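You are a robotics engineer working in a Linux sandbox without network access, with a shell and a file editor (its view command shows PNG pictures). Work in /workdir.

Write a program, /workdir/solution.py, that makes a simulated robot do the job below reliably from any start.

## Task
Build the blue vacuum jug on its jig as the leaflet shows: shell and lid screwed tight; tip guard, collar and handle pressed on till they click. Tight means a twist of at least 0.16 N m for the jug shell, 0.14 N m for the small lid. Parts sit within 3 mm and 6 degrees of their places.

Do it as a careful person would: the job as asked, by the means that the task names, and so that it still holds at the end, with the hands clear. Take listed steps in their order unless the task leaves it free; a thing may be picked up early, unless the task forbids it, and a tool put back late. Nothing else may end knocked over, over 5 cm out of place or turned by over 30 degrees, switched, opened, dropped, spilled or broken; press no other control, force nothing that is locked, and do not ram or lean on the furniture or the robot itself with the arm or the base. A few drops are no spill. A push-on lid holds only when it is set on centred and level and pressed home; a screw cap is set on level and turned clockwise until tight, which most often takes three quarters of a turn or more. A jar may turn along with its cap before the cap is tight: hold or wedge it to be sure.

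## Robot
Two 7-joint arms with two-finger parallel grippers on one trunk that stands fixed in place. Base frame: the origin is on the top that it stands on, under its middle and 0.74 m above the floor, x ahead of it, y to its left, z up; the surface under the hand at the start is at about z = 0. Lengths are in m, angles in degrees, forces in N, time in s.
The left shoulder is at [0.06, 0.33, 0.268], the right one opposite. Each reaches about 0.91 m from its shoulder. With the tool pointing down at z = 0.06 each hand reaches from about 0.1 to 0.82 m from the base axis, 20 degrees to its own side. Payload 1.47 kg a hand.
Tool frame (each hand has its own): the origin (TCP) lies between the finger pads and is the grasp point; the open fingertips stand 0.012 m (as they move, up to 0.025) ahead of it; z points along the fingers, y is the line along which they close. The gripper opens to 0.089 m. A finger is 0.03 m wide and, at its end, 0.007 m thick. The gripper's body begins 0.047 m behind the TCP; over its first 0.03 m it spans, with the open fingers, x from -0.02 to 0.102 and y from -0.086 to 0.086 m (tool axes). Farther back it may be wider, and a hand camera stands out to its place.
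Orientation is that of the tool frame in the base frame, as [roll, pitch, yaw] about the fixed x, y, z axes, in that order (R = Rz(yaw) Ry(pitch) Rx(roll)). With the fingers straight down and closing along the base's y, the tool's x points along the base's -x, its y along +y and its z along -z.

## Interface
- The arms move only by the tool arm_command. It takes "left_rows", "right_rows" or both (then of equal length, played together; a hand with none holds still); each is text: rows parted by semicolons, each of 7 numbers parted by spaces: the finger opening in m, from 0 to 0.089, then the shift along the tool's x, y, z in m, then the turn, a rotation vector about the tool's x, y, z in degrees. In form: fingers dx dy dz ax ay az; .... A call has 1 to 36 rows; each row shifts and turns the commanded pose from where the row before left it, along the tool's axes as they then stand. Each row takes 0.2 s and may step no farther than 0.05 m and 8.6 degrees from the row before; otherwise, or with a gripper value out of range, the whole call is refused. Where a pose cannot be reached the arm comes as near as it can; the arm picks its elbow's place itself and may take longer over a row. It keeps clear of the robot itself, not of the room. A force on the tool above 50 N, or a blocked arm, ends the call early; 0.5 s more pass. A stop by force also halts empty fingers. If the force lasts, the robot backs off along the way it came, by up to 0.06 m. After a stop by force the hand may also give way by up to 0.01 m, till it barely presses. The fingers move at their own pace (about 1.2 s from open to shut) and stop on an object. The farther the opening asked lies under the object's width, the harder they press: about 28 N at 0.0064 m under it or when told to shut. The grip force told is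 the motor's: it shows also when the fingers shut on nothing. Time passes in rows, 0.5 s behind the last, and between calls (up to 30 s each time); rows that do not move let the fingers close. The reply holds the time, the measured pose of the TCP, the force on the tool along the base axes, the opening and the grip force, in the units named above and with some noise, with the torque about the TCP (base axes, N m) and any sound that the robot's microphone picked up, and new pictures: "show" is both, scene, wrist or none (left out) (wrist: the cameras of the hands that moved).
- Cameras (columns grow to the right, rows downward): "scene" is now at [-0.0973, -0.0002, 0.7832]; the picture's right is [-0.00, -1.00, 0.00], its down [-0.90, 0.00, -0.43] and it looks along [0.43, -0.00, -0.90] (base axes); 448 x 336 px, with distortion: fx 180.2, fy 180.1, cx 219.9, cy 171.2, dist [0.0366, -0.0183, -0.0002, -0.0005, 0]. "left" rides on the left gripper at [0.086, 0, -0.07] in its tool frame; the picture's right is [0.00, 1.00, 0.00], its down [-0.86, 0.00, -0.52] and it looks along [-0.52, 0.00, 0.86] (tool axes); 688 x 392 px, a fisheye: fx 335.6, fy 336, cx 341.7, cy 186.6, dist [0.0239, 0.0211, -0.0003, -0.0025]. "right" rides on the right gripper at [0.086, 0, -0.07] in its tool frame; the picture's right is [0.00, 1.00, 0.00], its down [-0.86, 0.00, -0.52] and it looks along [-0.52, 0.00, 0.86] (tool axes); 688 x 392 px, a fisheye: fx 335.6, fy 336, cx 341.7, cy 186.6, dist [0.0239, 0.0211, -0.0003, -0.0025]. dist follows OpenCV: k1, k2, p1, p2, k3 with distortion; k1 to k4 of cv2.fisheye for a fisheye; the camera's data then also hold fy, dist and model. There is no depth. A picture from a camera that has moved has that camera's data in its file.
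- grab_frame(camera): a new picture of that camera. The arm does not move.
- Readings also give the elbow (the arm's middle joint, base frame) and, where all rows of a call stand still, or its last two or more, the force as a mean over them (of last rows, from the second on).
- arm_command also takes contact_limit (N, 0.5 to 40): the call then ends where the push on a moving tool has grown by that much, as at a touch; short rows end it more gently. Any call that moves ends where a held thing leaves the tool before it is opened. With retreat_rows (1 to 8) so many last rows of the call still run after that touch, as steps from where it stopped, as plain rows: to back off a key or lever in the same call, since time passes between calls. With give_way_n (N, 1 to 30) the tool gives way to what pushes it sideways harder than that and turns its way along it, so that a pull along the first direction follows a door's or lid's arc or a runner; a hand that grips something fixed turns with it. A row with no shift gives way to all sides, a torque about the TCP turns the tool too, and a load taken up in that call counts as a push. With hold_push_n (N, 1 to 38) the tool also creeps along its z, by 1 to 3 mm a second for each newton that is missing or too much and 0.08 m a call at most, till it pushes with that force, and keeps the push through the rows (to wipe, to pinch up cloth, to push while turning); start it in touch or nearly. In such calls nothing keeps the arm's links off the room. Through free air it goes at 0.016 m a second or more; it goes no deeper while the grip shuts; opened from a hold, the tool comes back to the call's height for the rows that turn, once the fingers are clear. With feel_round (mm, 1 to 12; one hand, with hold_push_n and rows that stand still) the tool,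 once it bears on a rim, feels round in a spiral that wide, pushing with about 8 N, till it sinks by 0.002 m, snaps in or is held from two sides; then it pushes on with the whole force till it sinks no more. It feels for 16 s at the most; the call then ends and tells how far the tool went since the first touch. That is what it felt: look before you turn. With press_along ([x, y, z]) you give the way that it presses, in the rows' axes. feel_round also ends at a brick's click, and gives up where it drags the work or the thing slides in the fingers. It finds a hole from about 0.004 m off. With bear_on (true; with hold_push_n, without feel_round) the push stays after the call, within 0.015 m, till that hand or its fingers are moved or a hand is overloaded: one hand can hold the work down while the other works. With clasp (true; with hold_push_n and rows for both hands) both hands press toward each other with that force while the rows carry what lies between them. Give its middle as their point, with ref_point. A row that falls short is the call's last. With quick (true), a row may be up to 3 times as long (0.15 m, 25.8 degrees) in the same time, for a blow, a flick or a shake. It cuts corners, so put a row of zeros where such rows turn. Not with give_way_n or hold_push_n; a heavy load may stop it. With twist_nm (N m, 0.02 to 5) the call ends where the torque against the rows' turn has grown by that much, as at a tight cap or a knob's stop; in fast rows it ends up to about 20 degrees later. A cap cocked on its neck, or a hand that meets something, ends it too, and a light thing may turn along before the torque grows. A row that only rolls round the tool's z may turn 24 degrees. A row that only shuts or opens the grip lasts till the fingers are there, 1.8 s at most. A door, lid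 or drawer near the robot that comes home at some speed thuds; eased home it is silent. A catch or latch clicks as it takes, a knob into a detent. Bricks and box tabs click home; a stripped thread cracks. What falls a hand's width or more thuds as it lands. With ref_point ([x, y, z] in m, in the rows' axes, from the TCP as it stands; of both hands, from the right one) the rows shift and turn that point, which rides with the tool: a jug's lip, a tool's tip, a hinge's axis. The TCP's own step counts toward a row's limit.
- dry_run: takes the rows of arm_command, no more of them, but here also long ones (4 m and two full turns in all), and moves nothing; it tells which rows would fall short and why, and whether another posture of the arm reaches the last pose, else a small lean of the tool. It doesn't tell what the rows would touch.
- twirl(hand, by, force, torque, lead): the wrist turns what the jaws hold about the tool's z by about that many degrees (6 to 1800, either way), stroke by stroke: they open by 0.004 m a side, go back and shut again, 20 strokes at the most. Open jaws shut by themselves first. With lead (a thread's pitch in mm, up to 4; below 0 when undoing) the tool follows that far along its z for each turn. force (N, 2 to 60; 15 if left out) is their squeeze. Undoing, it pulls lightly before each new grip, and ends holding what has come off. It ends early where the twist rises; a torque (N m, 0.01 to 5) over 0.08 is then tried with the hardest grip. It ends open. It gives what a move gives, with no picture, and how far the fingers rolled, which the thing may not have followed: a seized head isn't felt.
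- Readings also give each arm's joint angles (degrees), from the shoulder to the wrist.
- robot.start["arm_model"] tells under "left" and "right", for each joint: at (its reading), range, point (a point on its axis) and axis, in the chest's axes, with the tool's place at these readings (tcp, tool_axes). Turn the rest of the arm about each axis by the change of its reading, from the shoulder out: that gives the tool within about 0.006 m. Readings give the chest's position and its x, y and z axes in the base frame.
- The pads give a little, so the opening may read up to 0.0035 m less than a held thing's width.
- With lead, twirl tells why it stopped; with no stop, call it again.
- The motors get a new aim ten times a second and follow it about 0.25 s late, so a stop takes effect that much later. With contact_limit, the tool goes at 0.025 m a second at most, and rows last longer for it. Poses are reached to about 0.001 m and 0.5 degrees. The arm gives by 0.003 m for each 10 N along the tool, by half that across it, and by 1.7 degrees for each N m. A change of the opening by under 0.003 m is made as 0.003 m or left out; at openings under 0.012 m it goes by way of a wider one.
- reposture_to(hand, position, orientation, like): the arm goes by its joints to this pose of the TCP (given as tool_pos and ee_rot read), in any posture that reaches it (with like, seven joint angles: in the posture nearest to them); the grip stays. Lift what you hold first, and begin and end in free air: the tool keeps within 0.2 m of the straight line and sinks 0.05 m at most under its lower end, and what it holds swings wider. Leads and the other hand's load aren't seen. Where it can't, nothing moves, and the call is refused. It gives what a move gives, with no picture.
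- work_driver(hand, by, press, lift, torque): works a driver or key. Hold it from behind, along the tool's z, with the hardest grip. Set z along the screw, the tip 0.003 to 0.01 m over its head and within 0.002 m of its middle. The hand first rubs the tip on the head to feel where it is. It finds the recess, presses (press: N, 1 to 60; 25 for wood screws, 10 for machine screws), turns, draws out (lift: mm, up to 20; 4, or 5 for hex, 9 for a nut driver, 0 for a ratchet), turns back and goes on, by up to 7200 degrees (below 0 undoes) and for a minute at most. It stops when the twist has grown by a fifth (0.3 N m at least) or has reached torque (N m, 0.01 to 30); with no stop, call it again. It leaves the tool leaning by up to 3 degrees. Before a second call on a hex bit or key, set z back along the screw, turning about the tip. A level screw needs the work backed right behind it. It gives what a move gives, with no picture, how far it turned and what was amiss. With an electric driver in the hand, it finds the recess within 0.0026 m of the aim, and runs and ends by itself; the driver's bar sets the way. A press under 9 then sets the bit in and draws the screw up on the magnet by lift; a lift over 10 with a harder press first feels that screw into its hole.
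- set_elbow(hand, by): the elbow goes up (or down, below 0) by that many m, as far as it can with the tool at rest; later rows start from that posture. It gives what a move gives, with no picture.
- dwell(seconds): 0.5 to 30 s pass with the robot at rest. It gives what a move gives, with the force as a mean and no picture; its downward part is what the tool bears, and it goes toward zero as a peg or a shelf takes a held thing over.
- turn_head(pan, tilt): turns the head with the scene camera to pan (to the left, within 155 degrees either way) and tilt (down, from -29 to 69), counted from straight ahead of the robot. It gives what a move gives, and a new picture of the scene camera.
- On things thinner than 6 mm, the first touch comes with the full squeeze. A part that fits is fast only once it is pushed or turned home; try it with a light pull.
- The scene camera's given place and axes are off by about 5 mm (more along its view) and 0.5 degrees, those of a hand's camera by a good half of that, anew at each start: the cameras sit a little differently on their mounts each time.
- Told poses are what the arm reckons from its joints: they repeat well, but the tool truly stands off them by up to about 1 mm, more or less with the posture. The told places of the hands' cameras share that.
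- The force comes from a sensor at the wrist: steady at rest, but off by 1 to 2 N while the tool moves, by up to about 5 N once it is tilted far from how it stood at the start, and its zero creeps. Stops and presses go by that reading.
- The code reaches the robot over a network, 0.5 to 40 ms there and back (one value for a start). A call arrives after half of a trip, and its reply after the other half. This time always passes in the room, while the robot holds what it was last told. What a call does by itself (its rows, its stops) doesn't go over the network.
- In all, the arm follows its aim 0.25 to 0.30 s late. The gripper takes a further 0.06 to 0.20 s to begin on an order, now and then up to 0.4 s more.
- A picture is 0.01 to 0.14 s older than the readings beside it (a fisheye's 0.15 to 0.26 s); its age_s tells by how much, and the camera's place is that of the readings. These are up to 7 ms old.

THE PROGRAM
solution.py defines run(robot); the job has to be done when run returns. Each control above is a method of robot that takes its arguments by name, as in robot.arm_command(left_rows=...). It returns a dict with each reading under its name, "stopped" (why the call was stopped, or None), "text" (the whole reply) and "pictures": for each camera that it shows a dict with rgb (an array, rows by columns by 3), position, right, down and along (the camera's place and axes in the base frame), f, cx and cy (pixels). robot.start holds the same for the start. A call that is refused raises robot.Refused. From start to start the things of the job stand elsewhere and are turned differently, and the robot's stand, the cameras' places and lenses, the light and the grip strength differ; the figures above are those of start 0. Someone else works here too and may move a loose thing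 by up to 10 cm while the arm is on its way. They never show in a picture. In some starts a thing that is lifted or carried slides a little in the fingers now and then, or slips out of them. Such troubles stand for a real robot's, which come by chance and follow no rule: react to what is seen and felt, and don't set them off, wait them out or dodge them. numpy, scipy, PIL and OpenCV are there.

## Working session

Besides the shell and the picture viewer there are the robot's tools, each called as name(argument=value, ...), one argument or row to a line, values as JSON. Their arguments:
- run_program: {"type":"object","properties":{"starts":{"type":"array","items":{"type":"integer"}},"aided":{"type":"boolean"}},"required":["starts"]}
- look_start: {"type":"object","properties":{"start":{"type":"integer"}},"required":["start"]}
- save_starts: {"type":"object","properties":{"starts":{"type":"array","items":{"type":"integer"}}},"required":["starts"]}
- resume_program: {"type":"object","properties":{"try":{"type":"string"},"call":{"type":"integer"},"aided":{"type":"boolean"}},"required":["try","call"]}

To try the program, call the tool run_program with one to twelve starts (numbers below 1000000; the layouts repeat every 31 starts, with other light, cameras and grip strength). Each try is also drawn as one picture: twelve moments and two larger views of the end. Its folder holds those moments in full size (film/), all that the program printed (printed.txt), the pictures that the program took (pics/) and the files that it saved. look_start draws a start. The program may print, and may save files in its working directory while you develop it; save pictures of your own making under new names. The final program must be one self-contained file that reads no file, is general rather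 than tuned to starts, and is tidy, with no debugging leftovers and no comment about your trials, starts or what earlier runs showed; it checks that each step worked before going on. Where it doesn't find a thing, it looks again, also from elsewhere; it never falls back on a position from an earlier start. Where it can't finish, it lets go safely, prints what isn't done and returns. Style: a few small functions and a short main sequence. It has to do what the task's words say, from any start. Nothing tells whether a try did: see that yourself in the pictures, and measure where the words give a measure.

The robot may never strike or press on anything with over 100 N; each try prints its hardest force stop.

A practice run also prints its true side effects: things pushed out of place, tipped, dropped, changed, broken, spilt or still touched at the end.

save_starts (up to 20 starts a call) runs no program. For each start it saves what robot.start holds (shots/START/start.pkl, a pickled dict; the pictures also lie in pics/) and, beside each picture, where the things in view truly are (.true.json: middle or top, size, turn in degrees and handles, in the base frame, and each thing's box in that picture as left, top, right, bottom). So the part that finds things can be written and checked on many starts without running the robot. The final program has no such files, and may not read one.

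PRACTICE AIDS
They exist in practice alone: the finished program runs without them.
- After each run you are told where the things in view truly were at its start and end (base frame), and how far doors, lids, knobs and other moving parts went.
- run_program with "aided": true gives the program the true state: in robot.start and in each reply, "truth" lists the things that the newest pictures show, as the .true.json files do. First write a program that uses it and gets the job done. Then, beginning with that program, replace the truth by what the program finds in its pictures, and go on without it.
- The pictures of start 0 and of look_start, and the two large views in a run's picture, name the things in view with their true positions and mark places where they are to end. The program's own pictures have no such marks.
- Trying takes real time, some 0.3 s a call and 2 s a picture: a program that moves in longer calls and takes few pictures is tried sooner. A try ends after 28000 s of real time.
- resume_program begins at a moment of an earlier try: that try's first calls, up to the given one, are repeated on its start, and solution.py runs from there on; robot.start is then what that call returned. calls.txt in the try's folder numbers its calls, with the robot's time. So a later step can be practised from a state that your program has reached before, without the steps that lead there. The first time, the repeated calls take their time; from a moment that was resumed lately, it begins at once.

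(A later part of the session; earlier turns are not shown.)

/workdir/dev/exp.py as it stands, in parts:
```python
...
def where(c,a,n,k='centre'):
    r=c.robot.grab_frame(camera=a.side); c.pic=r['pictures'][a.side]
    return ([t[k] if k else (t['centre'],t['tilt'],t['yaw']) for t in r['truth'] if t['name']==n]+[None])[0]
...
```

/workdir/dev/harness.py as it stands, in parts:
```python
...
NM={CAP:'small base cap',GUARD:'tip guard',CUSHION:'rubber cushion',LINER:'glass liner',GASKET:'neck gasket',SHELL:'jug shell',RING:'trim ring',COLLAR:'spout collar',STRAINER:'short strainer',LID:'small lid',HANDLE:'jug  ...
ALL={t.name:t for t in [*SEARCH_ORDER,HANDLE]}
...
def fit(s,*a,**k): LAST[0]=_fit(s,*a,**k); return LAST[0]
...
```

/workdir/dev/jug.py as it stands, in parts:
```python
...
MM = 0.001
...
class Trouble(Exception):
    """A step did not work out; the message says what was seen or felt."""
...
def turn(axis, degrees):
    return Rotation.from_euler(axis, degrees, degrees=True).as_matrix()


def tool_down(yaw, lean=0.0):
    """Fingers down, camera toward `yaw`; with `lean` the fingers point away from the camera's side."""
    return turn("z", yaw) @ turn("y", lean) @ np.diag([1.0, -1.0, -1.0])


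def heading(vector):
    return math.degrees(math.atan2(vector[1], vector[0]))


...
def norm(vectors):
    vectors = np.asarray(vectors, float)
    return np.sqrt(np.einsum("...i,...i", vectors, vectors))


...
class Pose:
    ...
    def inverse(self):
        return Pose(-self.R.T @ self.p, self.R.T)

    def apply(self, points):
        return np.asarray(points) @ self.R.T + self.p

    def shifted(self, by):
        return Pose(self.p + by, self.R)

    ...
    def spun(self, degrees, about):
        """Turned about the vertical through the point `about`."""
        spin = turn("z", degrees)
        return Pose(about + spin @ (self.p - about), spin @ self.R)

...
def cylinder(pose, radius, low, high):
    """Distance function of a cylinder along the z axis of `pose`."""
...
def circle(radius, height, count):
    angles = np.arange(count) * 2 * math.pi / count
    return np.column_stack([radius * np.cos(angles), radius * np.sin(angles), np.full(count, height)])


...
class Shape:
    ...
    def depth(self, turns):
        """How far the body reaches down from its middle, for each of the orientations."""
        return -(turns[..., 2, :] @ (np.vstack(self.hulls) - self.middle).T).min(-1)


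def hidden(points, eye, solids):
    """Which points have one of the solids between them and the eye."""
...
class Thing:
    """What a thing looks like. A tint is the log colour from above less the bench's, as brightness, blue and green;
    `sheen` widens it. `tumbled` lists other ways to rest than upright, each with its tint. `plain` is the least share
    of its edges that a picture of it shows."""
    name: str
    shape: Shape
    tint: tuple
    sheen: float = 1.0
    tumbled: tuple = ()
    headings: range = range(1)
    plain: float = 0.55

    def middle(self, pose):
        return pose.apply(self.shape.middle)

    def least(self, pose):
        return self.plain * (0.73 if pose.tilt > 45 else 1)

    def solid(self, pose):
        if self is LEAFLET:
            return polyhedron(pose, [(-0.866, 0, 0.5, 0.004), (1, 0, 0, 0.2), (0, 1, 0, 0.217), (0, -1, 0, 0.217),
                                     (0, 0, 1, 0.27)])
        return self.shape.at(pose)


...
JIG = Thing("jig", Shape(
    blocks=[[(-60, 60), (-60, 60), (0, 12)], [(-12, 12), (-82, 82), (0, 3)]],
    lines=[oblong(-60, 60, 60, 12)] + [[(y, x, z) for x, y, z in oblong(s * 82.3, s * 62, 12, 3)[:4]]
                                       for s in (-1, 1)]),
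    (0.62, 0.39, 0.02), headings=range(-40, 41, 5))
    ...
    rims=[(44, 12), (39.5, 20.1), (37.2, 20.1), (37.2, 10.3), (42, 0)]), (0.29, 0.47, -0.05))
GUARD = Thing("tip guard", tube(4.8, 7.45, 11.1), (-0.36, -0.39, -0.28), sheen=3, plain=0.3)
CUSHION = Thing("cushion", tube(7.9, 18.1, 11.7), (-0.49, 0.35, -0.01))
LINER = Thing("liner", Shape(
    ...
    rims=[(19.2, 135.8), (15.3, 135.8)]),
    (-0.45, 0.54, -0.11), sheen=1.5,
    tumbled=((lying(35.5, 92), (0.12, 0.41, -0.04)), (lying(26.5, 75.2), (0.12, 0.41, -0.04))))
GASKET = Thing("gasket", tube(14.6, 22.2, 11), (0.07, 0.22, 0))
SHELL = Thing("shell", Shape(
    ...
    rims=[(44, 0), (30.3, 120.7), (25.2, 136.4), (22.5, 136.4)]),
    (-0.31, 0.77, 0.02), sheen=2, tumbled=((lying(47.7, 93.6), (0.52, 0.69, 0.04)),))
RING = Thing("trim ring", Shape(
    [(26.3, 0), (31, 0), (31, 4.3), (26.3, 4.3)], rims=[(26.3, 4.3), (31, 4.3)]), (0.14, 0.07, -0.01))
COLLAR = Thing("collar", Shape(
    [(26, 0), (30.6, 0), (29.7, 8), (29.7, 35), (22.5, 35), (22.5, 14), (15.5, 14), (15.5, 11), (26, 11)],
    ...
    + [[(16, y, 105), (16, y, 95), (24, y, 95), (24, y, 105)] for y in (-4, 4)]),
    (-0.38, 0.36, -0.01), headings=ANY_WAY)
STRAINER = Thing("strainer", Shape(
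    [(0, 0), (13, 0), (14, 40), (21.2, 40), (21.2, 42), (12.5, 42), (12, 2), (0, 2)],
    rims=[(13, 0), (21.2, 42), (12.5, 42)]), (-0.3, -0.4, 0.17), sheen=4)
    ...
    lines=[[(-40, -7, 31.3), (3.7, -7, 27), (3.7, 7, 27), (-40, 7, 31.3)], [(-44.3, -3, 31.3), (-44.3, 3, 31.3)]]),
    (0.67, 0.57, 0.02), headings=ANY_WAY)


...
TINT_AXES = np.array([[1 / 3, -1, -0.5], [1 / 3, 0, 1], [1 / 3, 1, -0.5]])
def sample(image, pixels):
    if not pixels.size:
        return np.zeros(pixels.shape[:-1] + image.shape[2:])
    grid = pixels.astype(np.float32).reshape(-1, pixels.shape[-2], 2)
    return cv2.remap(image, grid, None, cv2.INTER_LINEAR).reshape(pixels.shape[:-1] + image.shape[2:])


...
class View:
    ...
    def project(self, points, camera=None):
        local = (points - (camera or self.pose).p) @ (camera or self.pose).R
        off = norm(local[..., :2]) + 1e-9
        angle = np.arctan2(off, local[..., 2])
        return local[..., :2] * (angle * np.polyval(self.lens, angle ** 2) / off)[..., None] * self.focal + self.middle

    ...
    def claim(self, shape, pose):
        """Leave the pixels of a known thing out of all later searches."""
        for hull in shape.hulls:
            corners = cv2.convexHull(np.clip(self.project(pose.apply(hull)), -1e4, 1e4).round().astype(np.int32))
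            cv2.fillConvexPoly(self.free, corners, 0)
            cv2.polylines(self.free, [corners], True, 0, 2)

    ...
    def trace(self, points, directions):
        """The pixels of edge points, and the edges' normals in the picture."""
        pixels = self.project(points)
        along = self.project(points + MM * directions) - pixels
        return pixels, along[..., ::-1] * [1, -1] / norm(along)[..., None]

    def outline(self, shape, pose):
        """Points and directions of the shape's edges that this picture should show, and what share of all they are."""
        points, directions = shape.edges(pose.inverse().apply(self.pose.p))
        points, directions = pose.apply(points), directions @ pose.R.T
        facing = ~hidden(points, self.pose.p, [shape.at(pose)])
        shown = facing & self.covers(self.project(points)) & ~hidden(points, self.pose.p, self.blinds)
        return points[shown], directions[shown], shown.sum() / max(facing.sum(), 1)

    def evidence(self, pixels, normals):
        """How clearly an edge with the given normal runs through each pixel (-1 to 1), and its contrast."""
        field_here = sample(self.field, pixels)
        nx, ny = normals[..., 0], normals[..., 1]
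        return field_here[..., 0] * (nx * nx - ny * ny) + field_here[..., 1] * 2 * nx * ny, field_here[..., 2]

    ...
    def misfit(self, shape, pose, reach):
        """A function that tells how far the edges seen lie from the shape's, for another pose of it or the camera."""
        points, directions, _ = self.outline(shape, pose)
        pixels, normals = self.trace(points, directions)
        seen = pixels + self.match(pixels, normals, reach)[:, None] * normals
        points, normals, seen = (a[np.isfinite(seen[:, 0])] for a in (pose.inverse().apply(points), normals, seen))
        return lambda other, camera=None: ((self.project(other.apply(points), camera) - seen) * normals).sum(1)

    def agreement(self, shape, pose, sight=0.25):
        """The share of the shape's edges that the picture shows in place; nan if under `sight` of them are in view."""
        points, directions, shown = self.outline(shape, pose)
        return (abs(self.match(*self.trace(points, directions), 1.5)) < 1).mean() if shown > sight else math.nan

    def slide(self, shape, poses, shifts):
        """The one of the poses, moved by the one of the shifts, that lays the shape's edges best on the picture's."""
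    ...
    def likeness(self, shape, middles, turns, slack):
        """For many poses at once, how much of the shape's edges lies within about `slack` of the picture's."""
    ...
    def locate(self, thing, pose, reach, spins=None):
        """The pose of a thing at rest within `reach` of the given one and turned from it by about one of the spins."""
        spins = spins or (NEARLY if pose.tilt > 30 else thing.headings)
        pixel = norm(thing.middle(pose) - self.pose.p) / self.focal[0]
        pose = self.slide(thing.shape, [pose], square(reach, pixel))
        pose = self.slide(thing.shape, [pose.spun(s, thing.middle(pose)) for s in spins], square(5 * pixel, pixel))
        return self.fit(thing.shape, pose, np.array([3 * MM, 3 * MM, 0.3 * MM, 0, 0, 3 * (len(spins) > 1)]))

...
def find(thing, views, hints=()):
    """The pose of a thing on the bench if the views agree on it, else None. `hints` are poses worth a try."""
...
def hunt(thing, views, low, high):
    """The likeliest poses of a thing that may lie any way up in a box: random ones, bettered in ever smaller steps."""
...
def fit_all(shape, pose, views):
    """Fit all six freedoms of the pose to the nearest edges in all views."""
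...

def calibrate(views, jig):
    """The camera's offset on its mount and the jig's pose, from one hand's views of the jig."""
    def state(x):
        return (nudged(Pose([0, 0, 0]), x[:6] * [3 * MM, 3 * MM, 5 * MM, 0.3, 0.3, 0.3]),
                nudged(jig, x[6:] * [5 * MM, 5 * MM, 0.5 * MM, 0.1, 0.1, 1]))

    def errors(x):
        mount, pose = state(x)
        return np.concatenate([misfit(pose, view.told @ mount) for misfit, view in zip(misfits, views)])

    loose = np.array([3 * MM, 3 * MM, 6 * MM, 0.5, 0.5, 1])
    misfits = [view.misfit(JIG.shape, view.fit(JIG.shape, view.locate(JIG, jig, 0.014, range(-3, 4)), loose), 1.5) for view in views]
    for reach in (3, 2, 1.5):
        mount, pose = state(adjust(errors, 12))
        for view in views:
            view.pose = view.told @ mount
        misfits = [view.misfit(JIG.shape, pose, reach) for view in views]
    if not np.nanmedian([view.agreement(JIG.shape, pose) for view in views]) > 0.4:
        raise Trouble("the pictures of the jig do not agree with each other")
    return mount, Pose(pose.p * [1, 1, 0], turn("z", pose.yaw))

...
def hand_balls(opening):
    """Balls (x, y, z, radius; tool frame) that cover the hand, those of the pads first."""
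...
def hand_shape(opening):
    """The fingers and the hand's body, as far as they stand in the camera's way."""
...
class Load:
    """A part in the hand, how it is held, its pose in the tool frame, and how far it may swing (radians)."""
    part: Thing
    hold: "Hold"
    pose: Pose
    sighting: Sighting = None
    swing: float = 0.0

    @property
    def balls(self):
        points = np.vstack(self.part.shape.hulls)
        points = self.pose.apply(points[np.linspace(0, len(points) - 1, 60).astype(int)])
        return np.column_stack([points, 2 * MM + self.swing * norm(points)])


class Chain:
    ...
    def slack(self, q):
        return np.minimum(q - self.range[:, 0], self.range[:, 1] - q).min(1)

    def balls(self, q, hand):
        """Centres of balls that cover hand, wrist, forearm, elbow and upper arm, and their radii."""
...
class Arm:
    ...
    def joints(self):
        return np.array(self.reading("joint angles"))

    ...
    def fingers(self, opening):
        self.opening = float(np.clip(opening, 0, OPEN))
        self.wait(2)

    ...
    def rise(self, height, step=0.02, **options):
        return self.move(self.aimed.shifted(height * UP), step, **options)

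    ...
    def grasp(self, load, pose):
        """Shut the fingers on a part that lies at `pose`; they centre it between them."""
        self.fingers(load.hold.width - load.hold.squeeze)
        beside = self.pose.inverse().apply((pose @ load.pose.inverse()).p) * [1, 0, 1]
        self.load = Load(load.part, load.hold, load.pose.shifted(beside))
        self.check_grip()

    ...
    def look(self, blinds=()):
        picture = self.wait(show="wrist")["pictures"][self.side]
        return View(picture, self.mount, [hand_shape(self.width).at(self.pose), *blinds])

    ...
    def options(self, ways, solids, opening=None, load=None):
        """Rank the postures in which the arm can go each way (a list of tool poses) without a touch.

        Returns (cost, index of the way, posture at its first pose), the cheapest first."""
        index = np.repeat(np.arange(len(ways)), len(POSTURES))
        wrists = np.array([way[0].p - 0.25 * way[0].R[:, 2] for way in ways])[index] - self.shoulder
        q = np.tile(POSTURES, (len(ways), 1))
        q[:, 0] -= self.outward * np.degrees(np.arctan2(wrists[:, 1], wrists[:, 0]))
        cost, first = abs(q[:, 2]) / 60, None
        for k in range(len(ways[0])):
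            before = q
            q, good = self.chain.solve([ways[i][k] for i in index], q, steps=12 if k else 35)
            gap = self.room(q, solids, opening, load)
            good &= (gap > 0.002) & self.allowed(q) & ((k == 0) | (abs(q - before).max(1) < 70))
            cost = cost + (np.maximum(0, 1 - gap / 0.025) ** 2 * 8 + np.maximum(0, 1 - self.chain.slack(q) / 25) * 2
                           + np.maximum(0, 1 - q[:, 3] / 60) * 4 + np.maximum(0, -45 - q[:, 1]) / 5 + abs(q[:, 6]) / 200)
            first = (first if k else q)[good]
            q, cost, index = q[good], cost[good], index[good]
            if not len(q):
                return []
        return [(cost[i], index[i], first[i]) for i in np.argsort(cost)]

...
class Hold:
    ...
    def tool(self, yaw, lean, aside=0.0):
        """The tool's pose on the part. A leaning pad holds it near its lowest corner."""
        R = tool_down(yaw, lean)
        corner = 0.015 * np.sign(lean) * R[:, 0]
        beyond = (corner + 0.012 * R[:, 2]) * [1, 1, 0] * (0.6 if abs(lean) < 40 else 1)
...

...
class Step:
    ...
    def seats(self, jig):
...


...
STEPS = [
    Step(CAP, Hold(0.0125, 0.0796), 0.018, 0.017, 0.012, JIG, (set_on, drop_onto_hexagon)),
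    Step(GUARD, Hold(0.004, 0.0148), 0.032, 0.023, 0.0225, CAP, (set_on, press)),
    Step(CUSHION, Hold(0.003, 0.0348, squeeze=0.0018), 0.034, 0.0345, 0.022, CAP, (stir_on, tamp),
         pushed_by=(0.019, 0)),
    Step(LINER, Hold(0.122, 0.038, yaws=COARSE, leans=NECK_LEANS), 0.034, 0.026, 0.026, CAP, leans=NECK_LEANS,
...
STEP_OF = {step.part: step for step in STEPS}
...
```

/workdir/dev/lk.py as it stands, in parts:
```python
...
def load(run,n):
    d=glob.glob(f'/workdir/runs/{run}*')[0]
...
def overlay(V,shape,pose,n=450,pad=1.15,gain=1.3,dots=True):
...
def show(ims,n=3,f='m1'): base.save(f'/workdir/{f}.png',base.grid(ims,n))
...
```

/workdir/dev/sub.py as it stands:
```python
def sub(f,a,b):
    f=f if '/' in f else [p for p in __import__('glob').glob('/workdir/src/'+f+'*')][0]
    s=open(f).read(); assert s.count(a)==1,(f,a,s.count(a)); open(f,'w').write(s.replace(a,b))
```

```bash
cd /workdir/dev && cat > x13.py <<'E'
from lk import *
from harness import NM
for f in sorted(glob.glob('/workdir/runs/05[0-8]*/looks/*.pkl')):
    L=pickle.load(open(f,'rb'))
    if L['by']!='line_up' or not L['load'] or L['load'][0] not in('lid','collar') or L['load'][2] is None: continue
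    run=f.split('/')[-3]; V=load(run,int(f[-8:-4])); part=ALL[L['load'][0]]; t=L['truth'].get(NM[part])
    if not t: continue
    pose=V.tool@L['load'][1]; e=L['load'][2]
    out=[]
    for sh in (e,part.shape):
        p=V.fit(sh,pose,np.array([.3*MM,.3*MM,MM,.1,.1,.1]))
        p=V.slide(sh,[p.spun(a,p.p) for a in range(-12,13)],np.zeros((1,3)))
        p=V.fit(sh,p,np.array([.3*MM,.3*MM,.3*MM,.1,.1,2]))
        out+=[round(p.yaw,1),round(V.agreement(sh,p,.1),2)]
    print(run,part.name,'truth',t['yaw'],t['tilt'],'held',round(pose.yaw,1),out)
E
python x13.py 2>&1 | tail -40
```

```text
056_start111 collar truth -90.0 0 held -89.8 [-89.8, np.float64(0.78), -90.5, np.float64(0.54)]
056_start113 collar truth -90.0 0 held -90.3 [-90.3, np.float64(0.76), -90.3, np.float64(0.6)]
056_start118 collar truth -89.0 0 held -89.7 [-89.6, np.float64(0.75), -88.4, np.float64(0.54)]
057_start113 lid truth -91.0 0 held -90.2 [-90.5, np.float64(0.84), -91.2, np.float64(0.55)]
058_start125 collar truth -90.0 0 held -90.1 [-90.2, np.float64(0.83), -90.4, np.float64(0.55)]
058_start125 lid truth -89.0 0 held -90.0 [-89.5, np.float64(0.78), -89.5, np.float64(0.68)]
058_start126 collar truth -90.0 0 held -90.1 [-90.2, np.float64(0.87), -91.0, np.float64(0.6)]
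058_start126 lid truth -88.0 0 held -89.9 [-87.9, np.float64(0.85), -88.6, np.float64(0.67)]
058_start130 collar truth -89.0 0 held -90.2 [-90.2, np.float64(0.82), -90.1, np.float64(0.54)]
058_start130 lid truth -84.0 0 held -90.1 [-84.0, np.float64(0.7), -84.5, np.float64(0.66)]
```

```bash
cd /workdir/dev && cat > x14.py <<'E'
from lk import *
from harness import NM
from collections import defaultdict
R=defaultdict(lambda:[[],[]])
for f in sorted(glob.glob('/workdir/runs/05[5-8]*/looks/*.pkl')):
    L=pickle.load(open(f,'rb'))
    if L['by']!='inspect': continue
    run=f.split('/')[-3]; W={ALL[k]:v for k,v in L['where'].items()}; jig=W[JIG]
    k=max(i for i,s in enumerate(STEPS) if s.part in W and norm((W[s.part].p-jig.p)[:2])<0.06 and W[s.part].p[2]>0.01)
    for j,col in ((k,0),(k+1,1)):
        if j>10: continue
        s=STEPS[j]; V=load(run,int(f[-8:-4])); V.blinds+=[t.solid(p) for t,p in W.items() if t is not s.part]
        seat=s.seats(jig)[0]; p=fit_all(s.part.shape,seat,[V])
        R[s.part.name][col].append((round(float(V.agreement(s.part.shape,p,.15)),2),round(float(V.likeness(s.part.shape,s.part.middle(p)[None],p.R[None],0.8*MM)[0]),2)))
for n,(a,b) in R.items():
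    for t,x in (('present',a),('absent',b)):
        if x: x=np.array(x); print(n,t,len(x),'agree',np.nanpercentile(x[:,0],[0,50,100]).round(2),'like',np.percentile(x[:,1],[0,50,100]).round(2))
E
python x14.py 2>&1 | tail -40
```

```text
numpy/lib/_nanfunctions_impl.py:1406: RuntimeWarning: All-NaN slice encountered
  return _nanquantile_unchecked(
base cap present 12 agree [0.67 0.73 0.81] like [0.37 0.5  0.64]
tip guard present 9 agree [0.77 0.93 0.98] like [0.66 0.67 0.68]
tip guard absent 12 agree [0.04 0.1  0.22] like [-0.23 -0.12 -0.03]
cushion present 8 agree [0.79 0.86 0.94] like [0.6  0.67 0.68]
cushion absent 9 agree [0.12 0.23 0.27] like [-0.06 -0.04  0.01]
liner present 8 agree [0.6  0.84 0.87] like [0.37 0.57 0.6 ]
liner absent 8 agree [0.09 0.14 0.16] like [-0.06 -0.03  0.03]
gasket present 7 agree [0.75 0.88 0.92] like [0.54 0.66 0.68]
gasket absent 8 agree [0.09 0.24 0.35] like [-0.03  0.12  0.15]
shell present 6 agree [0.71 0.76 0.84] like [0.35 0.5  0.61]
shell absent 7 agree [0.13 0.19 0.33] like [0.03 0.06 0.17]
trim ring present 6 agree [0.68 0.76 0.78] like [0.44 0.48 0.53]
trim ring absent 6 agree [0.55 0.74 0.92] like [0.27 0.44 0.54]
collar present 6 agree [0.66 0.68 0.72] like [0.42 0.52 0.58]
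collar absent 6 agree [0.14 0.2  0.22] like [-0.08 -0.04  0.02]
handle present 4 agree [0.71 0.72 0.79] like [0.35 0.38 0.42]
handle absent 6 agree [0.06 0.21 0.46] like [-0.09  0.03  0.16]
strainer present 4 agree [0.33 0.64 1.  ] like [0.25 0.33 0.47]
strainer absent 4 agree [nan nan nan] like [0.01 0.11 0.13]
lid present 4 agree [0.73 0.79 0.85] like [0.47 0.52 0.56]
lid absent 4 agree [0.09 0.16 0.23] like [0.01 0.06 0.11]
```

```bash
cd /workdir/dev && cat > x15.py <<'E'
from lk import *
ims=[]
for want,part in ((5,RING),(6,RING),(8,STRAINER),(9,STRAINER)):
  n=0
  for f in sorted(glob.glob('/workdir/runs/05[5-8]*/looks/*.pkl')):
    L=pickle.load(open(f,'rb'))
    if L['by']!='inspect': continue
    run=f.split('/')[-3]; W={ALL[k]:v for k,v in L['where'].items()}; jig=W[JIG]
    k=max(i for i,s in enumerate(STEPS) if s.part in W and norm((W[s.part].p-jig.p)[:2])<0.06 and W[s.part].p[2]>0.01)
    if k!=want or n>=4: continue
    n+=1; s=STEP_OF[part]; V=load(run,int(f[-8:-4])); V.blinds+=[t.solid(p) for t,p in W.items() if t is not s.part]
    ims.append(overlay(V,part.shape,s.seats(jig)[0],n=280,pad=1.4,dots=n>2))
show(ims,4)
E
python x15.py
```

```text
(no output)
```

View /workdir/m1.png

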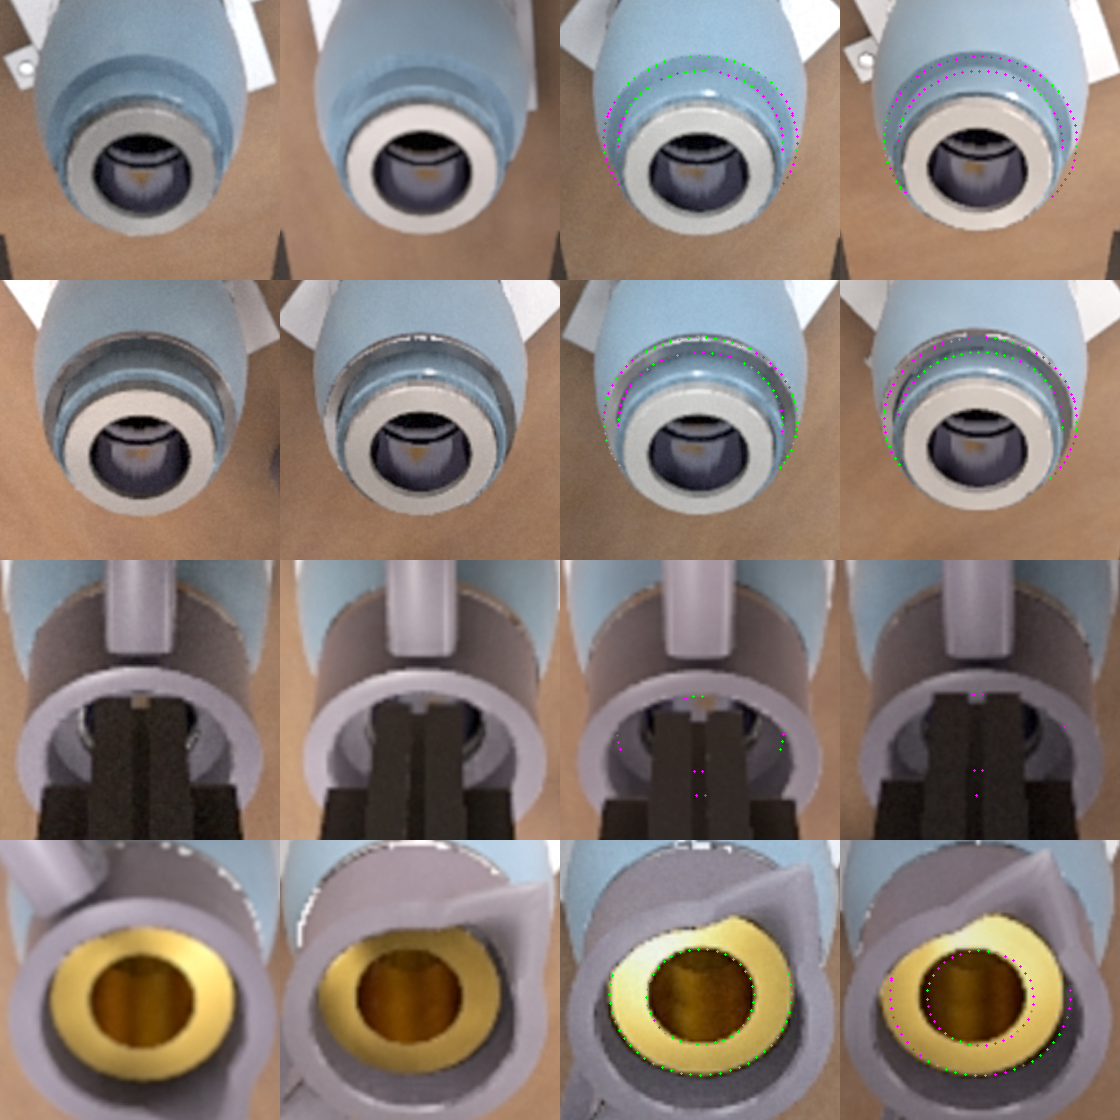

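```bash
cd /workdir/dev && cat > x15.py <<'E'
from lk import *
for f in sorted(glob.glob('/workdir/runs/05[3-8]*/looks/*.pkl')):
    L=pickle.load(open(f,'rb'))
    if L['by']!='inspect': continue
    run=f.split('/')[-3]; W={ALL[k]:v for k,v in L['where'].items()}; jig=W[JIG]
    k=max(i for i,s in enumerate(STEPS) if s.part in W and norm((W[s.part].p-jig.p)[:2])<0.06 and W[s.part].p[2]>0.01)
    if k not in(5,6): continue
    s=STEP_OF[RING]; V=load(run,int(f[-8:-4])); V.blinds+=[t.solid(p) for t,p in W.items() if t is not s.part]
    pose=fit_all(RING.shape,s.seats(jig)[0],[V]); out=[]
    for r,z in ((28.7,4.5),(37,-12)):
        pts=pose.apply(circle(r*MM,z*MM,60)); pts=pts[~hidden(pts,V.pose.p,V.blinds)]
        out+=[len(pts),(np.median(sample(V.tone,V.project(pts)),0)-V.bench_tone)@TINT_AXES]
    print(run,k,*out)
E
python x15.py
```

```text
056_start111 5 0 [nan nan nan] 9 [ 0.2584  0.4207 -0.017 ]
056_start111 6 35 [-0.3301  0.5171 -0.0124] 40 [0.1081 0.6943 0.0431]
056_start113 5 16 [0.1129 0.8228 0.0468] 17 [0.1198 0.5171 0.0548]
056_start113 6 35 [-0.1095  0.6378 -0.0203] 42 [0.4081 0.6228 0.0404]
056_start118 5 0 [nan nan nan] 8 [ 0.4341  0.3543 -0.0099]
056_start118 6 35 [0.0547 0.6184 0.0076] 41 [0.5    0.7054 0.0123]
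058_start125 5 8 [0.1637 0.9149 0.0433] 13 [ 0.1225  0.3734 -0.0421]
058_start125 6 35 [-0.0739  0.676  -0.0047] 41 [0.44   0.6806 0.0067]
058_start126 5 16 [0.2426 0.7926 0.0647] 19 [0.2221 0.4798 0.0527]
058_start126 6 36 [ 0.0156  0.5826 -0.0011] 33 [0.572  0.7966 0.026 ]
058_start130 5 11 [0.2339 0.9002 0.0444] 15 [ 0.1655  0.3236 -0.0388]
058_start130 6 35 [-0.4152  0.5125  0.0044] 41 [0.1598 0.7085 0.0305]
numpy/_core/fromnumeric.py:3860: RuntimeWarning: Mean of empty slice.
  return _methods._mean(a, axis=axis, dtype=dtype,
numpy/_core/_methods.py:136: RuntimeWarning: invalid value encountered in divide
  ret = um.true_divide(
```

```bash
cd /workdir/dev && cat > x15.py <<'E'
from lk import *
for f in sorted(glob.glob('/workdir/runs/05[3-8]*/looks/*.pkl')):
    L=pickle.load(open(f,'rb'))
    if L['by']!='inspect': continue
    run=f.split('/')[-3]; W={ALL[k]:v for k,v in L['where'].items()}; jig=W[JIG]
    k=max(i for i,s in enumerate(STEPS) if s.part in W and norm((W[s.part].p-jig.p)[:2])<0.06 and W[s.part].p[2]>0.01)
    if k not in(5,6): continue
    s=STEP_OF[RING]; V=load(run,int(f[-8:-4])); V.blinds+=[t.solid(p) for t,p in W.items() if t is not s.part]
    seat=s.seats(jig)[0]; part=RING; out=[]
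    p0=V.locate(part,seat,0.003,[0])
    for pose in (p0,V.fit(part.shape,p0,np.array([MM,MM,MM,1,1,0])),fit_all(RING.shape,seat,[V])):
        pts,dirs,sh=V.outline(part.shape,pose); c=V.evidence(*V.trace(pts,dirs))
        out+=[((pose.p-seat.p)*1000).round(1),round(pose.tilt),round(V.agreement(part.shape,pose,.15),2),round(float(np.median(c[1])),3),'|']
    print(run[-3:],k,*out)
E
python x15.py 2>&1 | grep -v Warn
```

```text
111 5 [-0.3  0.2 -0.1] 0 0.65 0.084 | [-0.8  0.4 -1.4] 1 0.73 0.1 | [-1.9  1.  -5.6] 2 nan 0.138 |
111 6 [-0.5 -0.3 -0.1] 0 0.76 0.18 | [-0.5 -0.4 -0.6] 1 0.78 0.182 | [-0.3 -0.1 -0.6] 2 0.76 0.181 |
113 5 [ 0.4  1.  -0.1] 0 0.45 0.05 | [ 0.5  0.6 -1.2] 1 0.51 0.052 | [ 0.1 -0.9 -3.6] 5 0.55 0.056 |
113 6 [-1.   0.9 -0.1] 0 0.71 0.195 | [-1.   1.1 -0.8] 1 0.84 0.252 | [ 0.3  0.3 -0. ] 3 0.68 0.18 |
118 5 [-0.1  0.3 -0.1] 0 0.53 0.071 | [-0.6  0.8 -1.8] 0 0.66 0.085 | [-1.3  1.8 -5.7] 3 nan 0.124 |
118 6 [-0.8  1.2 -0.1] 0 0.79 0.161 | [-0.8  1.4 -0.9] 0 0.84 0.164 | [ 0.2  0.2 -0.3] 2 0.75 0.145 |
125 5 [ 1.6  0.3 -0.1] 0 0.66 0.12 | [ 0.9  0.5 -2. ] 1 0.8 0.135 | [-0.4  1.2 -4.7] 4 0.92 0.139 |
125 6 [ 0.7  0.6 -0.2] 0 0.73 0.174 | [ 0.5  0.9 -1.5] 0 0.77 0.179 | [ 0.3  1.2 -2.3] 0 0.76 0.183 |
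126 5 [-0.9  0.8 -0. ] 0 0.48 0.051 | [-0.7  0.6 -0.6] 0 0.51 0.05 | [ 0.  -1.  -4.5] 2 0.57 0.05 |
126 6 [-2.1  1.1 -0.1] 0 0.75 0.222 | [-2.1  1.1 -0.7] 1 0.79 0.238 | [-1.2  0.  -0.1] 3 0.71 0.193 |
130 5 [ 1.1 -0.  -0.1] 0 0.67 0.114 | [ 0.6  0.2 -1.5] 1 0.8 0.121 | [-0.5  0.9 -4.3] 3 0.92 0.172 |
130 6 [-0.2 -0.6 -0.1] 0 0.66 0.208 | [-0.1 -0.7 -0.8] 1 0.72 0.215 | [ 0.1 -0.2 -0.8] 3 0.78 0.223 |
```

```bash
cd /workdir && cp -r src /tmp/src_before_recovery && cd dev && cat > /tmp/e1.py <<'E'
from sub import sub
# parts
sub('2','''    `sheen` widens it. `tumbled` lists other ways to rest than upright, each with its tint. `plain` is the least share
    of its edges that a picture of it shows."""''','''    `sheen` widens it. `tumbled` lists other ways to rest than upright, each with its tint. `plain` is the least share
    of its edges that a picture of it shows, and `likely` the likeness that ends a hunt for it."""''')
sub('2','''    plain: float = 0.55

''','''    plain: float = 0.55
    likely: float = 0.34
    reversible: bool = False

    @property
    def span(self):
        """How high it may stand, any way up."""
        return max(self.shape.height, min(2 * self.shape.radius, 0.09))

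''')
sub('2','''    def solid(self, pose):
        if self is LEAFLET:''','''    def settled(self, pose):
        """The plainest pose that looks like the given one: level and on the bench where it nearly is."""
        middle = self.middle(pose)
        if len(self.headings) == 1:
            axis = pose.R[:, 2] * (-1 if self.reversible and pose.tilt > 90 else 1)
            pose = Pose(R=turn("z", heading(axis)) @ turn("y", math.degrees(math.acos(axis[2]))))
        R = turn("z", pose.yaw) if pose.tilt < 3 else pose.R
        if middle[2] < self.shape.depth(R) + 2.5 * MM:
            middle[2] = self.shape.depth(R)
        return Pose(middle - R @ self.shape.middle, R)

    def solid(self, pose):
        if self is LEAFLET:''')
sub('2','sheen=3, plain=0.3)','sheen=3, plain=0.3, reversible=True)')
sub('2','(-0.49, 0.35, -0.01))','(-0.49, 0.35, -0.01), reversible=True)')
sub('2','(-0.45, 0.54, -0.11), sheen=1.5,','(-0.45, 0.54, -0.11), sheen=1.5, likely=0.18,')
sub('2','(0.07, 0.22, 0))','(0.07, 0.22, 0), reversible=True)')
sub('2','(-0.31, 0.77, 0.02), sheen=2,','(-0.31, 0.77, 0.02), sheen=2, likely=0.2,')
sub('2','rims=[(26.3, 4.3), (31, 4.3)]), (0.14, 0.07, -0.01))','rims=[(26.3, 4.3), (31, 4.3)]),\n    (0.14, 0.07, -0.01), reversible=True)')
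sub('2','''    (-0.38, 0.36, -0.01), headings=ANY_WAY)
STRAINER''','''    (-0.38, 0.36, -0.01), headings=ANY_WAY, likely=0.27)
STRAINER''')
sub('2','''    (0.67, 0.57, 0.02), headings=ANY_WAY)''','''    (0.67, 0.57, 0.02), headings=ANY_WAY)
ON_STAND = Pose([-3.8 * MM, 0, 0])''')
# vision
sub('3','(NEARLY if pose.tilt > 30 else thing.headings)','(NEARLY if pose.tilt > 8 else thing.headings)')
sub('3','''def calibrate(views, jig):''','''def agreed(thing, pose, views):
    """How far the views, on the whole, show the thing's edges in place."""
    shares = np.array([view.agreement(thing.shape, pose, 0.15) for view in views])
    return shares[np.isfinite(shares)].mean() if np.isfinite(shares).any() else 0


def rating(thing, pose, views, solids):
    """The likeness of the thing at that pose; nothing if it would stand in a solid or its edges are not there."""
    points = pose.apply(np.vstack(thing.shape.hulls))
    if np.percentile(np.min([solid(points) for solid in solids], 0), 5) < -2.5 * MM:
        return 0
    likeness = np.mean([view.likeness(thing.shape, thing.middle(pose)[None], pose.R[None], 0.8 * MM) for view in views])
    return likeness * (agreed(thing, pose, views) > 0.4)


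def calibrate(views, jig):''')
sub('3','''    misfits = [view.misfit(JIG.shape, view.fit(JIG.shape, view.locate(JIG, jig, 0.014, range(-3, 4)), loose), 1.5) for view in views]
''','''    poses = [view.fit(JIG.shape, view.locate(JIG, jig, 0.014, range(-3, 4)), loose) for view in views]
    misfits = [view.misfit(JIG.shape, pose, 1.5) for view, pose in zip(views, poses)]
''')
# arms
sub('4','''    """A part in the hand, how it is held, its pose in the tool frame, and how far it may swing (radians)."""
    part: Thing
    hold: "Hold"
    pose: Pose
''','''    """A part in the hand, how it is held and its pose in the tool frame. `cost` tells how awkward the grip is, `rest`
    is how the part can be set down from it, and `swing` how far it may swing (radians)."""
    part: Thing
    hold: "Hold"
    pose: Pose
    cost: float = 0.0
    rest: Pose = field(default_factory=Pose)
''')
sub('4','self.load = Load(load.part, load.hold, load.pose.shifted(beside))','self.load = replace(load, pose=load.pose.shifted(beside))')
sub('4','''            cost = cost + (np.maximum(0, 1 - gap / 0.025) ** 2 * 8 + np.maximum(0, 1 - self.chain.slack(q) / 25) * 2
                           + np.maximum(0, 1 - q[:, 3] / 60) * 4 + np.maximum(0, -45 - q[:, 1]) / 5 + abs(q[:, 6]) / 200)
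''','''            cost = cost + np.maximum(0, 1 - gap / 0.025) ** 2 * 8 + np.maximum(0, 1 - self.chain.slack(q) / 25) * 2
            cost = cost + np.maximum(0, 1 - q[:, 3] / 60) * 4 + np.maximum(0, -45 - q[:, 1]) / 5 + abs(q[:, 6]) / 200
''')
E
python /tmp/e1.py && cat > /workdir/src/5_cell.py <<'E'


# ---------------------------------------------------------------- the work cell

SEARCH_ORDER = [JIG, LEAFLET, SHELL, GASKET, RING, STRAINER, LID, COLLAR, CAP, CUSHION, GUARD, STAND, LINER, CUP]
OVERVIEWS = [(0.30, 0.10), (0.30, -0.10), (0.30, 0.38), (0.30, -0.34), (0.47, 0.36), (0.17, 0.12), (0.47, -0.34),
             (0.36, 0.50), (0.17, -0.14), (0.42, 0.0), (0.55, 0.44), (0.55, -0.44), (0.20, 0.48), (0.20, -0.48)]
TILES, TILE = list(itertools.product((0.12, 0.36, 0.58), (-0.46, -0.15, 0.15, 0.46))), np.array([0.16, 0.16, 0.015])
HEAD_POLE = cylinder(Pose([-0.01, 0, 0]), 0.06, 0, 0.9)
HALF_BENCH = 0.63


class Cell:
    """The robot with its latest readings, and where the things on its bench are known to be. `in_work` is the part
    whose place would be in doubt after a trouble, and `engaged` the one whose thread has taken."""

    def __init__(self, robot):
        self.robot, self.readings = robot, dict(robot.start)
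        self.arms = [Arm(self, "left"), Arm(self, "right")]
        self.where, self.last = {}, {}
        self.missing = set(SEARCH_ORDER)
        self.built, self.in_work, self.engaged = [], None, None
        self.heard = ""
        centres, radii = self.arms[0].chain.balls(self.arms[0].joints[None], hand_balls(OPEN))
        self.wall = max(HALF_BENCH - 0.1, (centres[..., 1] + radii).max() + 0.01)

    def call(self, name, **arguments):
        reply = getattr(self.robot, name)(**arguments)
        self.readings.update(reply)
        self.heard += "".join(line for line in reply["text"].splitlines() if line.startswith("heard"))
        return reply

    def enter(self, thing, pose):
        """Note where a thing is. The handle and its stand tell each other's places."""
        self.where[thing] = pose
        self.missing.discard(thing)
        if thing is STAND:
            self.where[HANDLE] = pose @ ON_STAND
        elif thing is HANDLE and abs(pose.p[2]) < 0.003 and pose.tilt < 3:
            self.where[STAND] = pose @ ON_STAND.inverse()

    def lose(self, thing):
        """The thing is no longer known to be where it was."""
        if thing in self.where:
            self.last[thing] = self.where.pop(thing)
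        self.missing.add(thing)

    def other(self, arm):
        return self.arms[arm is self.arms[0]]

    def solids(self, skip=(), where=None):
        """What an arm has to keep clear of. While things are missing, that is all the space they could fill."""
        solids = [thing.solid(pose) for thing, pose in (where or self.where).items() if thing not in skip]
        wall = self.where[JIG].p[1] + HALF_BENCH if JIG in self.where else self.wall
        solids += [HEAD_POLE, lambda points: wall - points[..., 1]]
        if self.missing:
            span = max(thing.span for thing in self.missing) + 0.01
            solids += [cylinder(self.where[part], 0.05, 0, part.shape.height + span) for part in self.built]
            solids.append(lambda points: points[..., 2] - span)
        return solids

    def blinds(self, but):
        return [thing.solid(pose) for thing, pose in self.where.items() if thing is not but]

    def park(self, arm):
        rests = [Pose([x, y * arm.outward, 0.36], tool_down(0)) for x, y in ((0.33, 0.36), (0.38, 0.30))]
        if not any(norm(arm.pose.p - rest.p) < 0.01 or arm.go([[rest]]) for rest in rests):
            raise Trouble(f"the {arm.side} arm finds no way to its rest")

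    def overview(self, spot, views):
        """Add a picture from above that spot to the views, if a hand gets there."""
        arm = self.arms[bool(spot[1] < 0)]
        self.park(self.other(arm))
        for lean in (-31, -15, -45):
            tools = [tool_down(yaw, lean) for yaw in (0, 180)]
            if arm.go([[Pose([*spot, 0] - R @ CAMERA.apply(0.45 * UP), R)] for R in tools]):
                views.append(arm.look())
                for thing in self.where:
                    self.mark(thing, views[-1:])
                return

    def search(self, things, least):
        """Look from above one spot after another, `least` of them at least, till the things are found."""
        views = []
        for spot in OVERVIEWS:
            self.overview(spot, views)
            if len(views) >= least and self.identify(things, views):
                break
        for arm in self.arms:
            self.park(arm)
        if not self.missing.isdisjoint([JIG, LEAFLET]):
            raise Trouble("the jig or the leaflet is not found")

    def mark(self, thing, views):
        for view in views:
            if thing is LEAFLET:
                view.blinds.append(thing.solid(self.where[thing]))
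            elif thing is not CUP:
                view.claim(thing.shape, self.where[thing])

    def hints(self, thing):
        """Places worth a look for a thing that others may hide: the cup under the liner, the leaflet behind the jig."""
        if thing is CUP and LINER in self.where:
            return [Pose(self.where[LINER].p * [1, 1, 0])]
        if thing is LEAFLET and JIG in self.where:
            return [Pose(self.where[JIG].p + [0.19, aside, 0]) for aside in (-0.08, 0, 0.08)]
        return []

    def identify(self, things, views):
        """Enter those of the missing things that the views show; tells whether that was all of them."""
        for thing in [thing for thing in things if thing in self.missing]:
            hints = self.hints(thing)
            pose = find(thing, views, hints)
            if pose and min(norm((thing.middle(pose) - view.pose.p)[:2]) for view in views) > 0.2:
                self.overview(thing.middle(pose)[:2], views)
                pose = find(thing, views, hints)
            if pose:
                self.enter(thing, pose)
                self.mark(thing, views)
        return self.missing.isdisjoint(things)

    def masked_look(self, arm):
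        """A picture in which the robot and the known things on the bench are left out."""
        view = arm.look(self.blinds(None))
        view.claim(hand_shape(arm.width), arm.pose)
        for each in self.arms:
            view.claim(COLUMN, Pose(each.shoulder * [1, 1, 0]))
        for thing, pose in self.where.items():
            if thing not in (JIG, *self.built):
                (view.claim if thing.shape.height > 0.05 else view.discount)(thing.shape, pose)
        return view

    def look_around(self, point, distance):
        """Pictures of a place from up to four sides."""
        views, arms = [], sorted(self.arms, key=lambda arm: norm(arm.shoulder - point))
        for yaw in heading(point - arms[0].shoulder) + np.array([-135, -45, 45, 135]):
            tools = [tool_down(yaw + aside, lean) for lean in (0, -15) for aside in (0, -20, 20)]
            for away, arm in itertools.product(distance + np.array([0, 0.05, 0.1, 0.18]), arms):
                ways = [[Pose(point - R @ CAMERA.apply([0, -0.1 * away, away]), R)] for R in tools]
                if arm.options(ways, self.solids()):
                    self.park(self.other(arm))
                    if arm.opening < OPEN:
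                        arm.fingers(OPEN)
                    if arm.go(ways):
                        views.append(self.masked_look(arm))
                        break
        return views

    def scan(self, thing, middle, half, hints):
        """The rating and the pose of what looks most like the thing, with its lowest point in a box."""
        views = self.look_around(middle + thing.span / 4 * UP, 0.2 + half[0] / 3)
        if len(views) < 2:
            return 0, None
        poses = [view.locate(thing, hint, 0.003) for hint in hints for view in views]
        poses += hunt(thing, views, np.maximum(middle - half, [-1, -1, 0]), middle + half)
        poses = [fit_all(thing.shape, pose, views) for pose in poses]
        solids = [*self.blinds(None), lambda points: points[..., 2]]
        return max(((rating(thing, pose, views, solids), pose) for pose in poses), key=lambda rated: rated[0])

    def recover(self, thing, places=()):
        """Hunt for a thing that may lie any way up: in the places given as (middle, half size, poses worth a try),
        then near where it last was, then all over the bench. What looks like it gets a closer look."""
        jig = self.where[JIG]
        last = thing.middle(self.last.get(thing, jig))[:2]
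        spots = [last, *sorted(np.array(TILES) + [0, jig.p[1]], key=lambda spot: norm(spot - last))]
        best, found = 0.6 * thing.likely, None
        for middle, half, hints in [*places, *((np.append(spot, TILE[2]), TILE, []) for spot in spots)]:
            score, pose = self.scan(thing, middle, half, hints)
            if score > 0.6 * thing.likely:
                lowest = thing.middle(pose) - thing.shape.depth(pose.R) * UP
                score, pose = self.scan(thing, lowest, np.array([0.015, 0.015, 0.006]), [pose])
            if score > best:
                best, found = score, pose
            if best > thing.likely:
                break
        for arm in self.arms:
            self.park(arm)
        if not found:
            raise Trouble(f"the {thing.name} is not found")
        self.enter(thing, thing.settled(found))

    def study_jig(self, arm, stations):
        """Pictures of the jig from the stations, each given as a heading and a height of the tool."""
        self.park(self.other(arm))
        jig, views = self.where[JIG], []
        for yaw, height in stations:
            yaw += heading(jig.p - arm.shoulder)
            for up in (0, 0.03, 0.08):
                if arm.go([[Pose(jig.p + (height + up) * UP, tool_down(yaw + d))] for d in (0, -20, 20)]):
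                    views.append(arm.look(self.blinds(JIG)))
                    break
        return views

    def get_ready(self):
        """Find all things, and find out how each hand's camera sits on its mount."""
        for arm in self.arms:
            arm.rise(0.38 - arm.pose.p[2])
        self.search([JIG, LEAFLET], least=2)
        views = {arm: self.study_jig(arm, [(-45, 0.2), (135, 0.2)]) for arm in self.arms}
        for arm in self.arms:
            arm.mount, self.where[JIG] = calibrate(views[arm], self.where[JIG])
        self.lose(LEAFLET)
        self.search(SEARCH_ORDER, least=4)
        for thing in [thing for thing in SEARCH_ORDER if thing in self.missing]:
            self.recover(thing)
        for arm in self.arms:
            views[arm] += self.study_jig(arm, [(90, 0.075), (-90, 0.075)])
            arm.mount, self.where[JIG] = calibrate(views[arm], self.where[JIG])
E
```

```text
Traceback (most recent call last):
  File "/tmp/e1.py", line 1, in <module>
    from sub import sub
ModuleNotFoundError: No module named 'sub'
```

```bash
cd /workdir/dev && PYTHONPATH=/workdir/dev python /tmp/e1.py && echo ok; d=$(ls -dt /tmp/bash_jobs.*/* | sed -n 2p); ls -la $d; grep -l "def masked_look" /tmp/bash_jobs.*/*/* 2>/dev/null
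```

```text
ok
total 107136
drwxr-xr-x 5 agent agent     4096 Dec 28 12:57 .
drwxr-xr-x 8 agent agent     4096 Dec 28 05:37 ..
drwxr-xr-x 2 agent agent     4096 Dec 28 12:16 __pycache__
-rw-r--r-- 1 agent agent  1619645 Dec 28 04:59 asm2.pkl
-rw-r--r-- 1 agent agent  3239099 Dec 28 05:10 asm3.pkl
-rw-r--r-- 1 agent agent   809719 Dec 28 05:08 asm4.pkl
-rw-r--r-- 1 agent agent  2429381 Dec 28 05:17 asm5.pkl
-rw-r--r-- 1 agent agent  4858566 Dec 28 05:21 asm6.pkl
-rw-r--r-- 1 agent agent  3239101 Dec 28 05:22 asm7.pkl
-rw-r--r-- 1 agent agent  3239120 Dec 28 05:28 asm8.pkl
-rw-r--r-- 1 agent agent      302 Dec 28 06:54 axis.json
-rw-r--r-- 1 agent agent     1218 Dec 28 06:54 axis.py
-rw-r--r-- 1 agent agent     4798 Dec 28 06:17 base.py
-rw-r--r-- 1 agent agent 29144137 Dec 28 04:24 close26.pkl
drwxr-xr-x 2 agent agent     4096 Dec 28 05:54 data
drwxr-xr-x 2 agent agent     4096 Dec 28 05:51 data_old
-rw-r--r-- 1 agent agent      760 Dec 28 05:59 det.py
-rw-r--r-- 1 agent agent     4015 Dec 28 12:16 drops.py
-rw-r--r-- 1 agent agent     9588 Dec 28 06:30 exp.py
-rw-r--r-- 1 agent agent     4080 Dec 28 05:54 fit.py
-rw-r--r-- 1 agent agent      138 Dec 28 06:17 guard15.json
-rw-r--r-- 1 agent agent  9716264 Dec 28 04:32 hand.pkl
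-rw-r--r-- 1 agent agent     5510 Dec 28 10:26 harness.py
-rw-r--r-- 1 agent agent     2176 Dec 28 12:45 hunt.py
-rw-r--r-- 1 agent agent    81663 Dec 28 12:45 jug.py
-rw-r--r-- 1 agent agent     2735 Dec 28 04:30 kin.py
-rwxr-xr-x 1 agent agent      458 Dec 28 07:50 lc.sh
-rwxr-xr-x 1 agent agent      229 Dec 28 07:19 lg.sh
-rw-r--r-- 1 agent agent     1327 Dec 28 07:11 lk.py
-rw-r--r-- 1 agent agent     3767 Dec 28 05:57 models.py
-rw-r--r-- 1 agent agent     3131 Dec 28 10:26 plantest.py
-rw-r--r-- 1 agent agent     1537 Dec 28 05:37 plot.py
-rw-r--r-- 1 agent agent    59002 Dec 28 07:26 probe.pkl
-rw-r--r-- 1 agent agent     1504 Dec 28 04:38 reach.py
-rwxr-xr-x 1 agent agent      250 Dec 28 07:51 res.sh
-rw-r--r-- 1 agent agent     1044 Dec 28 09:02 rf.py
-rw-r--r-- 1 agent agent 12146796 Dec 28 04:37 show10.pkl
-rw-r--r-- 1 agent agent 28342295 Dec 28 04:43 show22.pkl
-rw-r--r-- 1 agent agent 10526564 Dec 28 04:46 show22b.pkl
-rw-r--r-- 1 agent agent     1009 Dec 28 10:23 st.py
-rw-r--r-- 1 agent agent      199 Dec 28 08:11 sub.py
-rw-r--r-- 1 agent agent      765 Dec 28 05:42 t1.py
-rw-r--r-- 1 agent agent      513 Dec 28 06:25 t10.py
-rw-r--r-- 1 agent agent      554 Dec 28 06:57 t11.py
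-rw-r--r-- 1 agent agent      469 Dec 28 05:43 t2.py
-rw-r--r-- 1 agent agent     1061 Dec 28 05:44 t3.py
-rw-r--r-- 1 agent agent      653 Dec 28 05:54 t4.py
-rw-r--r-- 1 agent agent     1128 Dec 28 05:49 t5.py
-rw-r--r-- 1 agent agent      874 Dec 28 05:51 t6.py
-rw-r--r-- 1 agent agent     1204 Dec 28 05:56 t7.py
-rw-r--r-- 1 agent agent     1241 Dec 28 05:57 t8.py
-rw-r--r-- 1 agent agent     1568 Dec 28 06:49 t9.py
-rw-r--r-- 1 agent agent      418 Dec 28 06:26 t9p.py
-rw-r--r-- 1 agent agent      925 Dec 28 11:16 tleaf.py
-rw-r--r-- 1 agent agent      839 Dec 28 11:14 tleaf2.py
-rw-r--r-- 1 agent agent       95 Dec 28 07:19 wrapper.py
-rw-r--r-- 1 agent agent     1630 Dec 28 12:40 x10.py
-rw-r--r-- 1 agent agent     1371 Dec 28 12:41 x11.py
-rw-r--r-- 1 agent agent      953 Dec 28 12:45 x12.py
-rw-r--r-- 1 agent agent      806 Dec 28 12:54 x13.py
-rw-r--r-- 1 agent agent     1063 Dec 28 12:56 x14.py
-rw-r--r-- 1 agent agent      923 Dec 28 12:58 x15.py
-rw-r--r-- 1 agent agent      357 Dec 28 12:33 x7.py
-rw-r--r-- 1 agent agent      684 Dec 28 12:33 x8.py
-rw-r--r-- 1 agent agent      800 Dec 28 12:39 x9.py
-rw-r--r-- 1 agent agent     1440 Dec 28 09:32 x_cush.py
```

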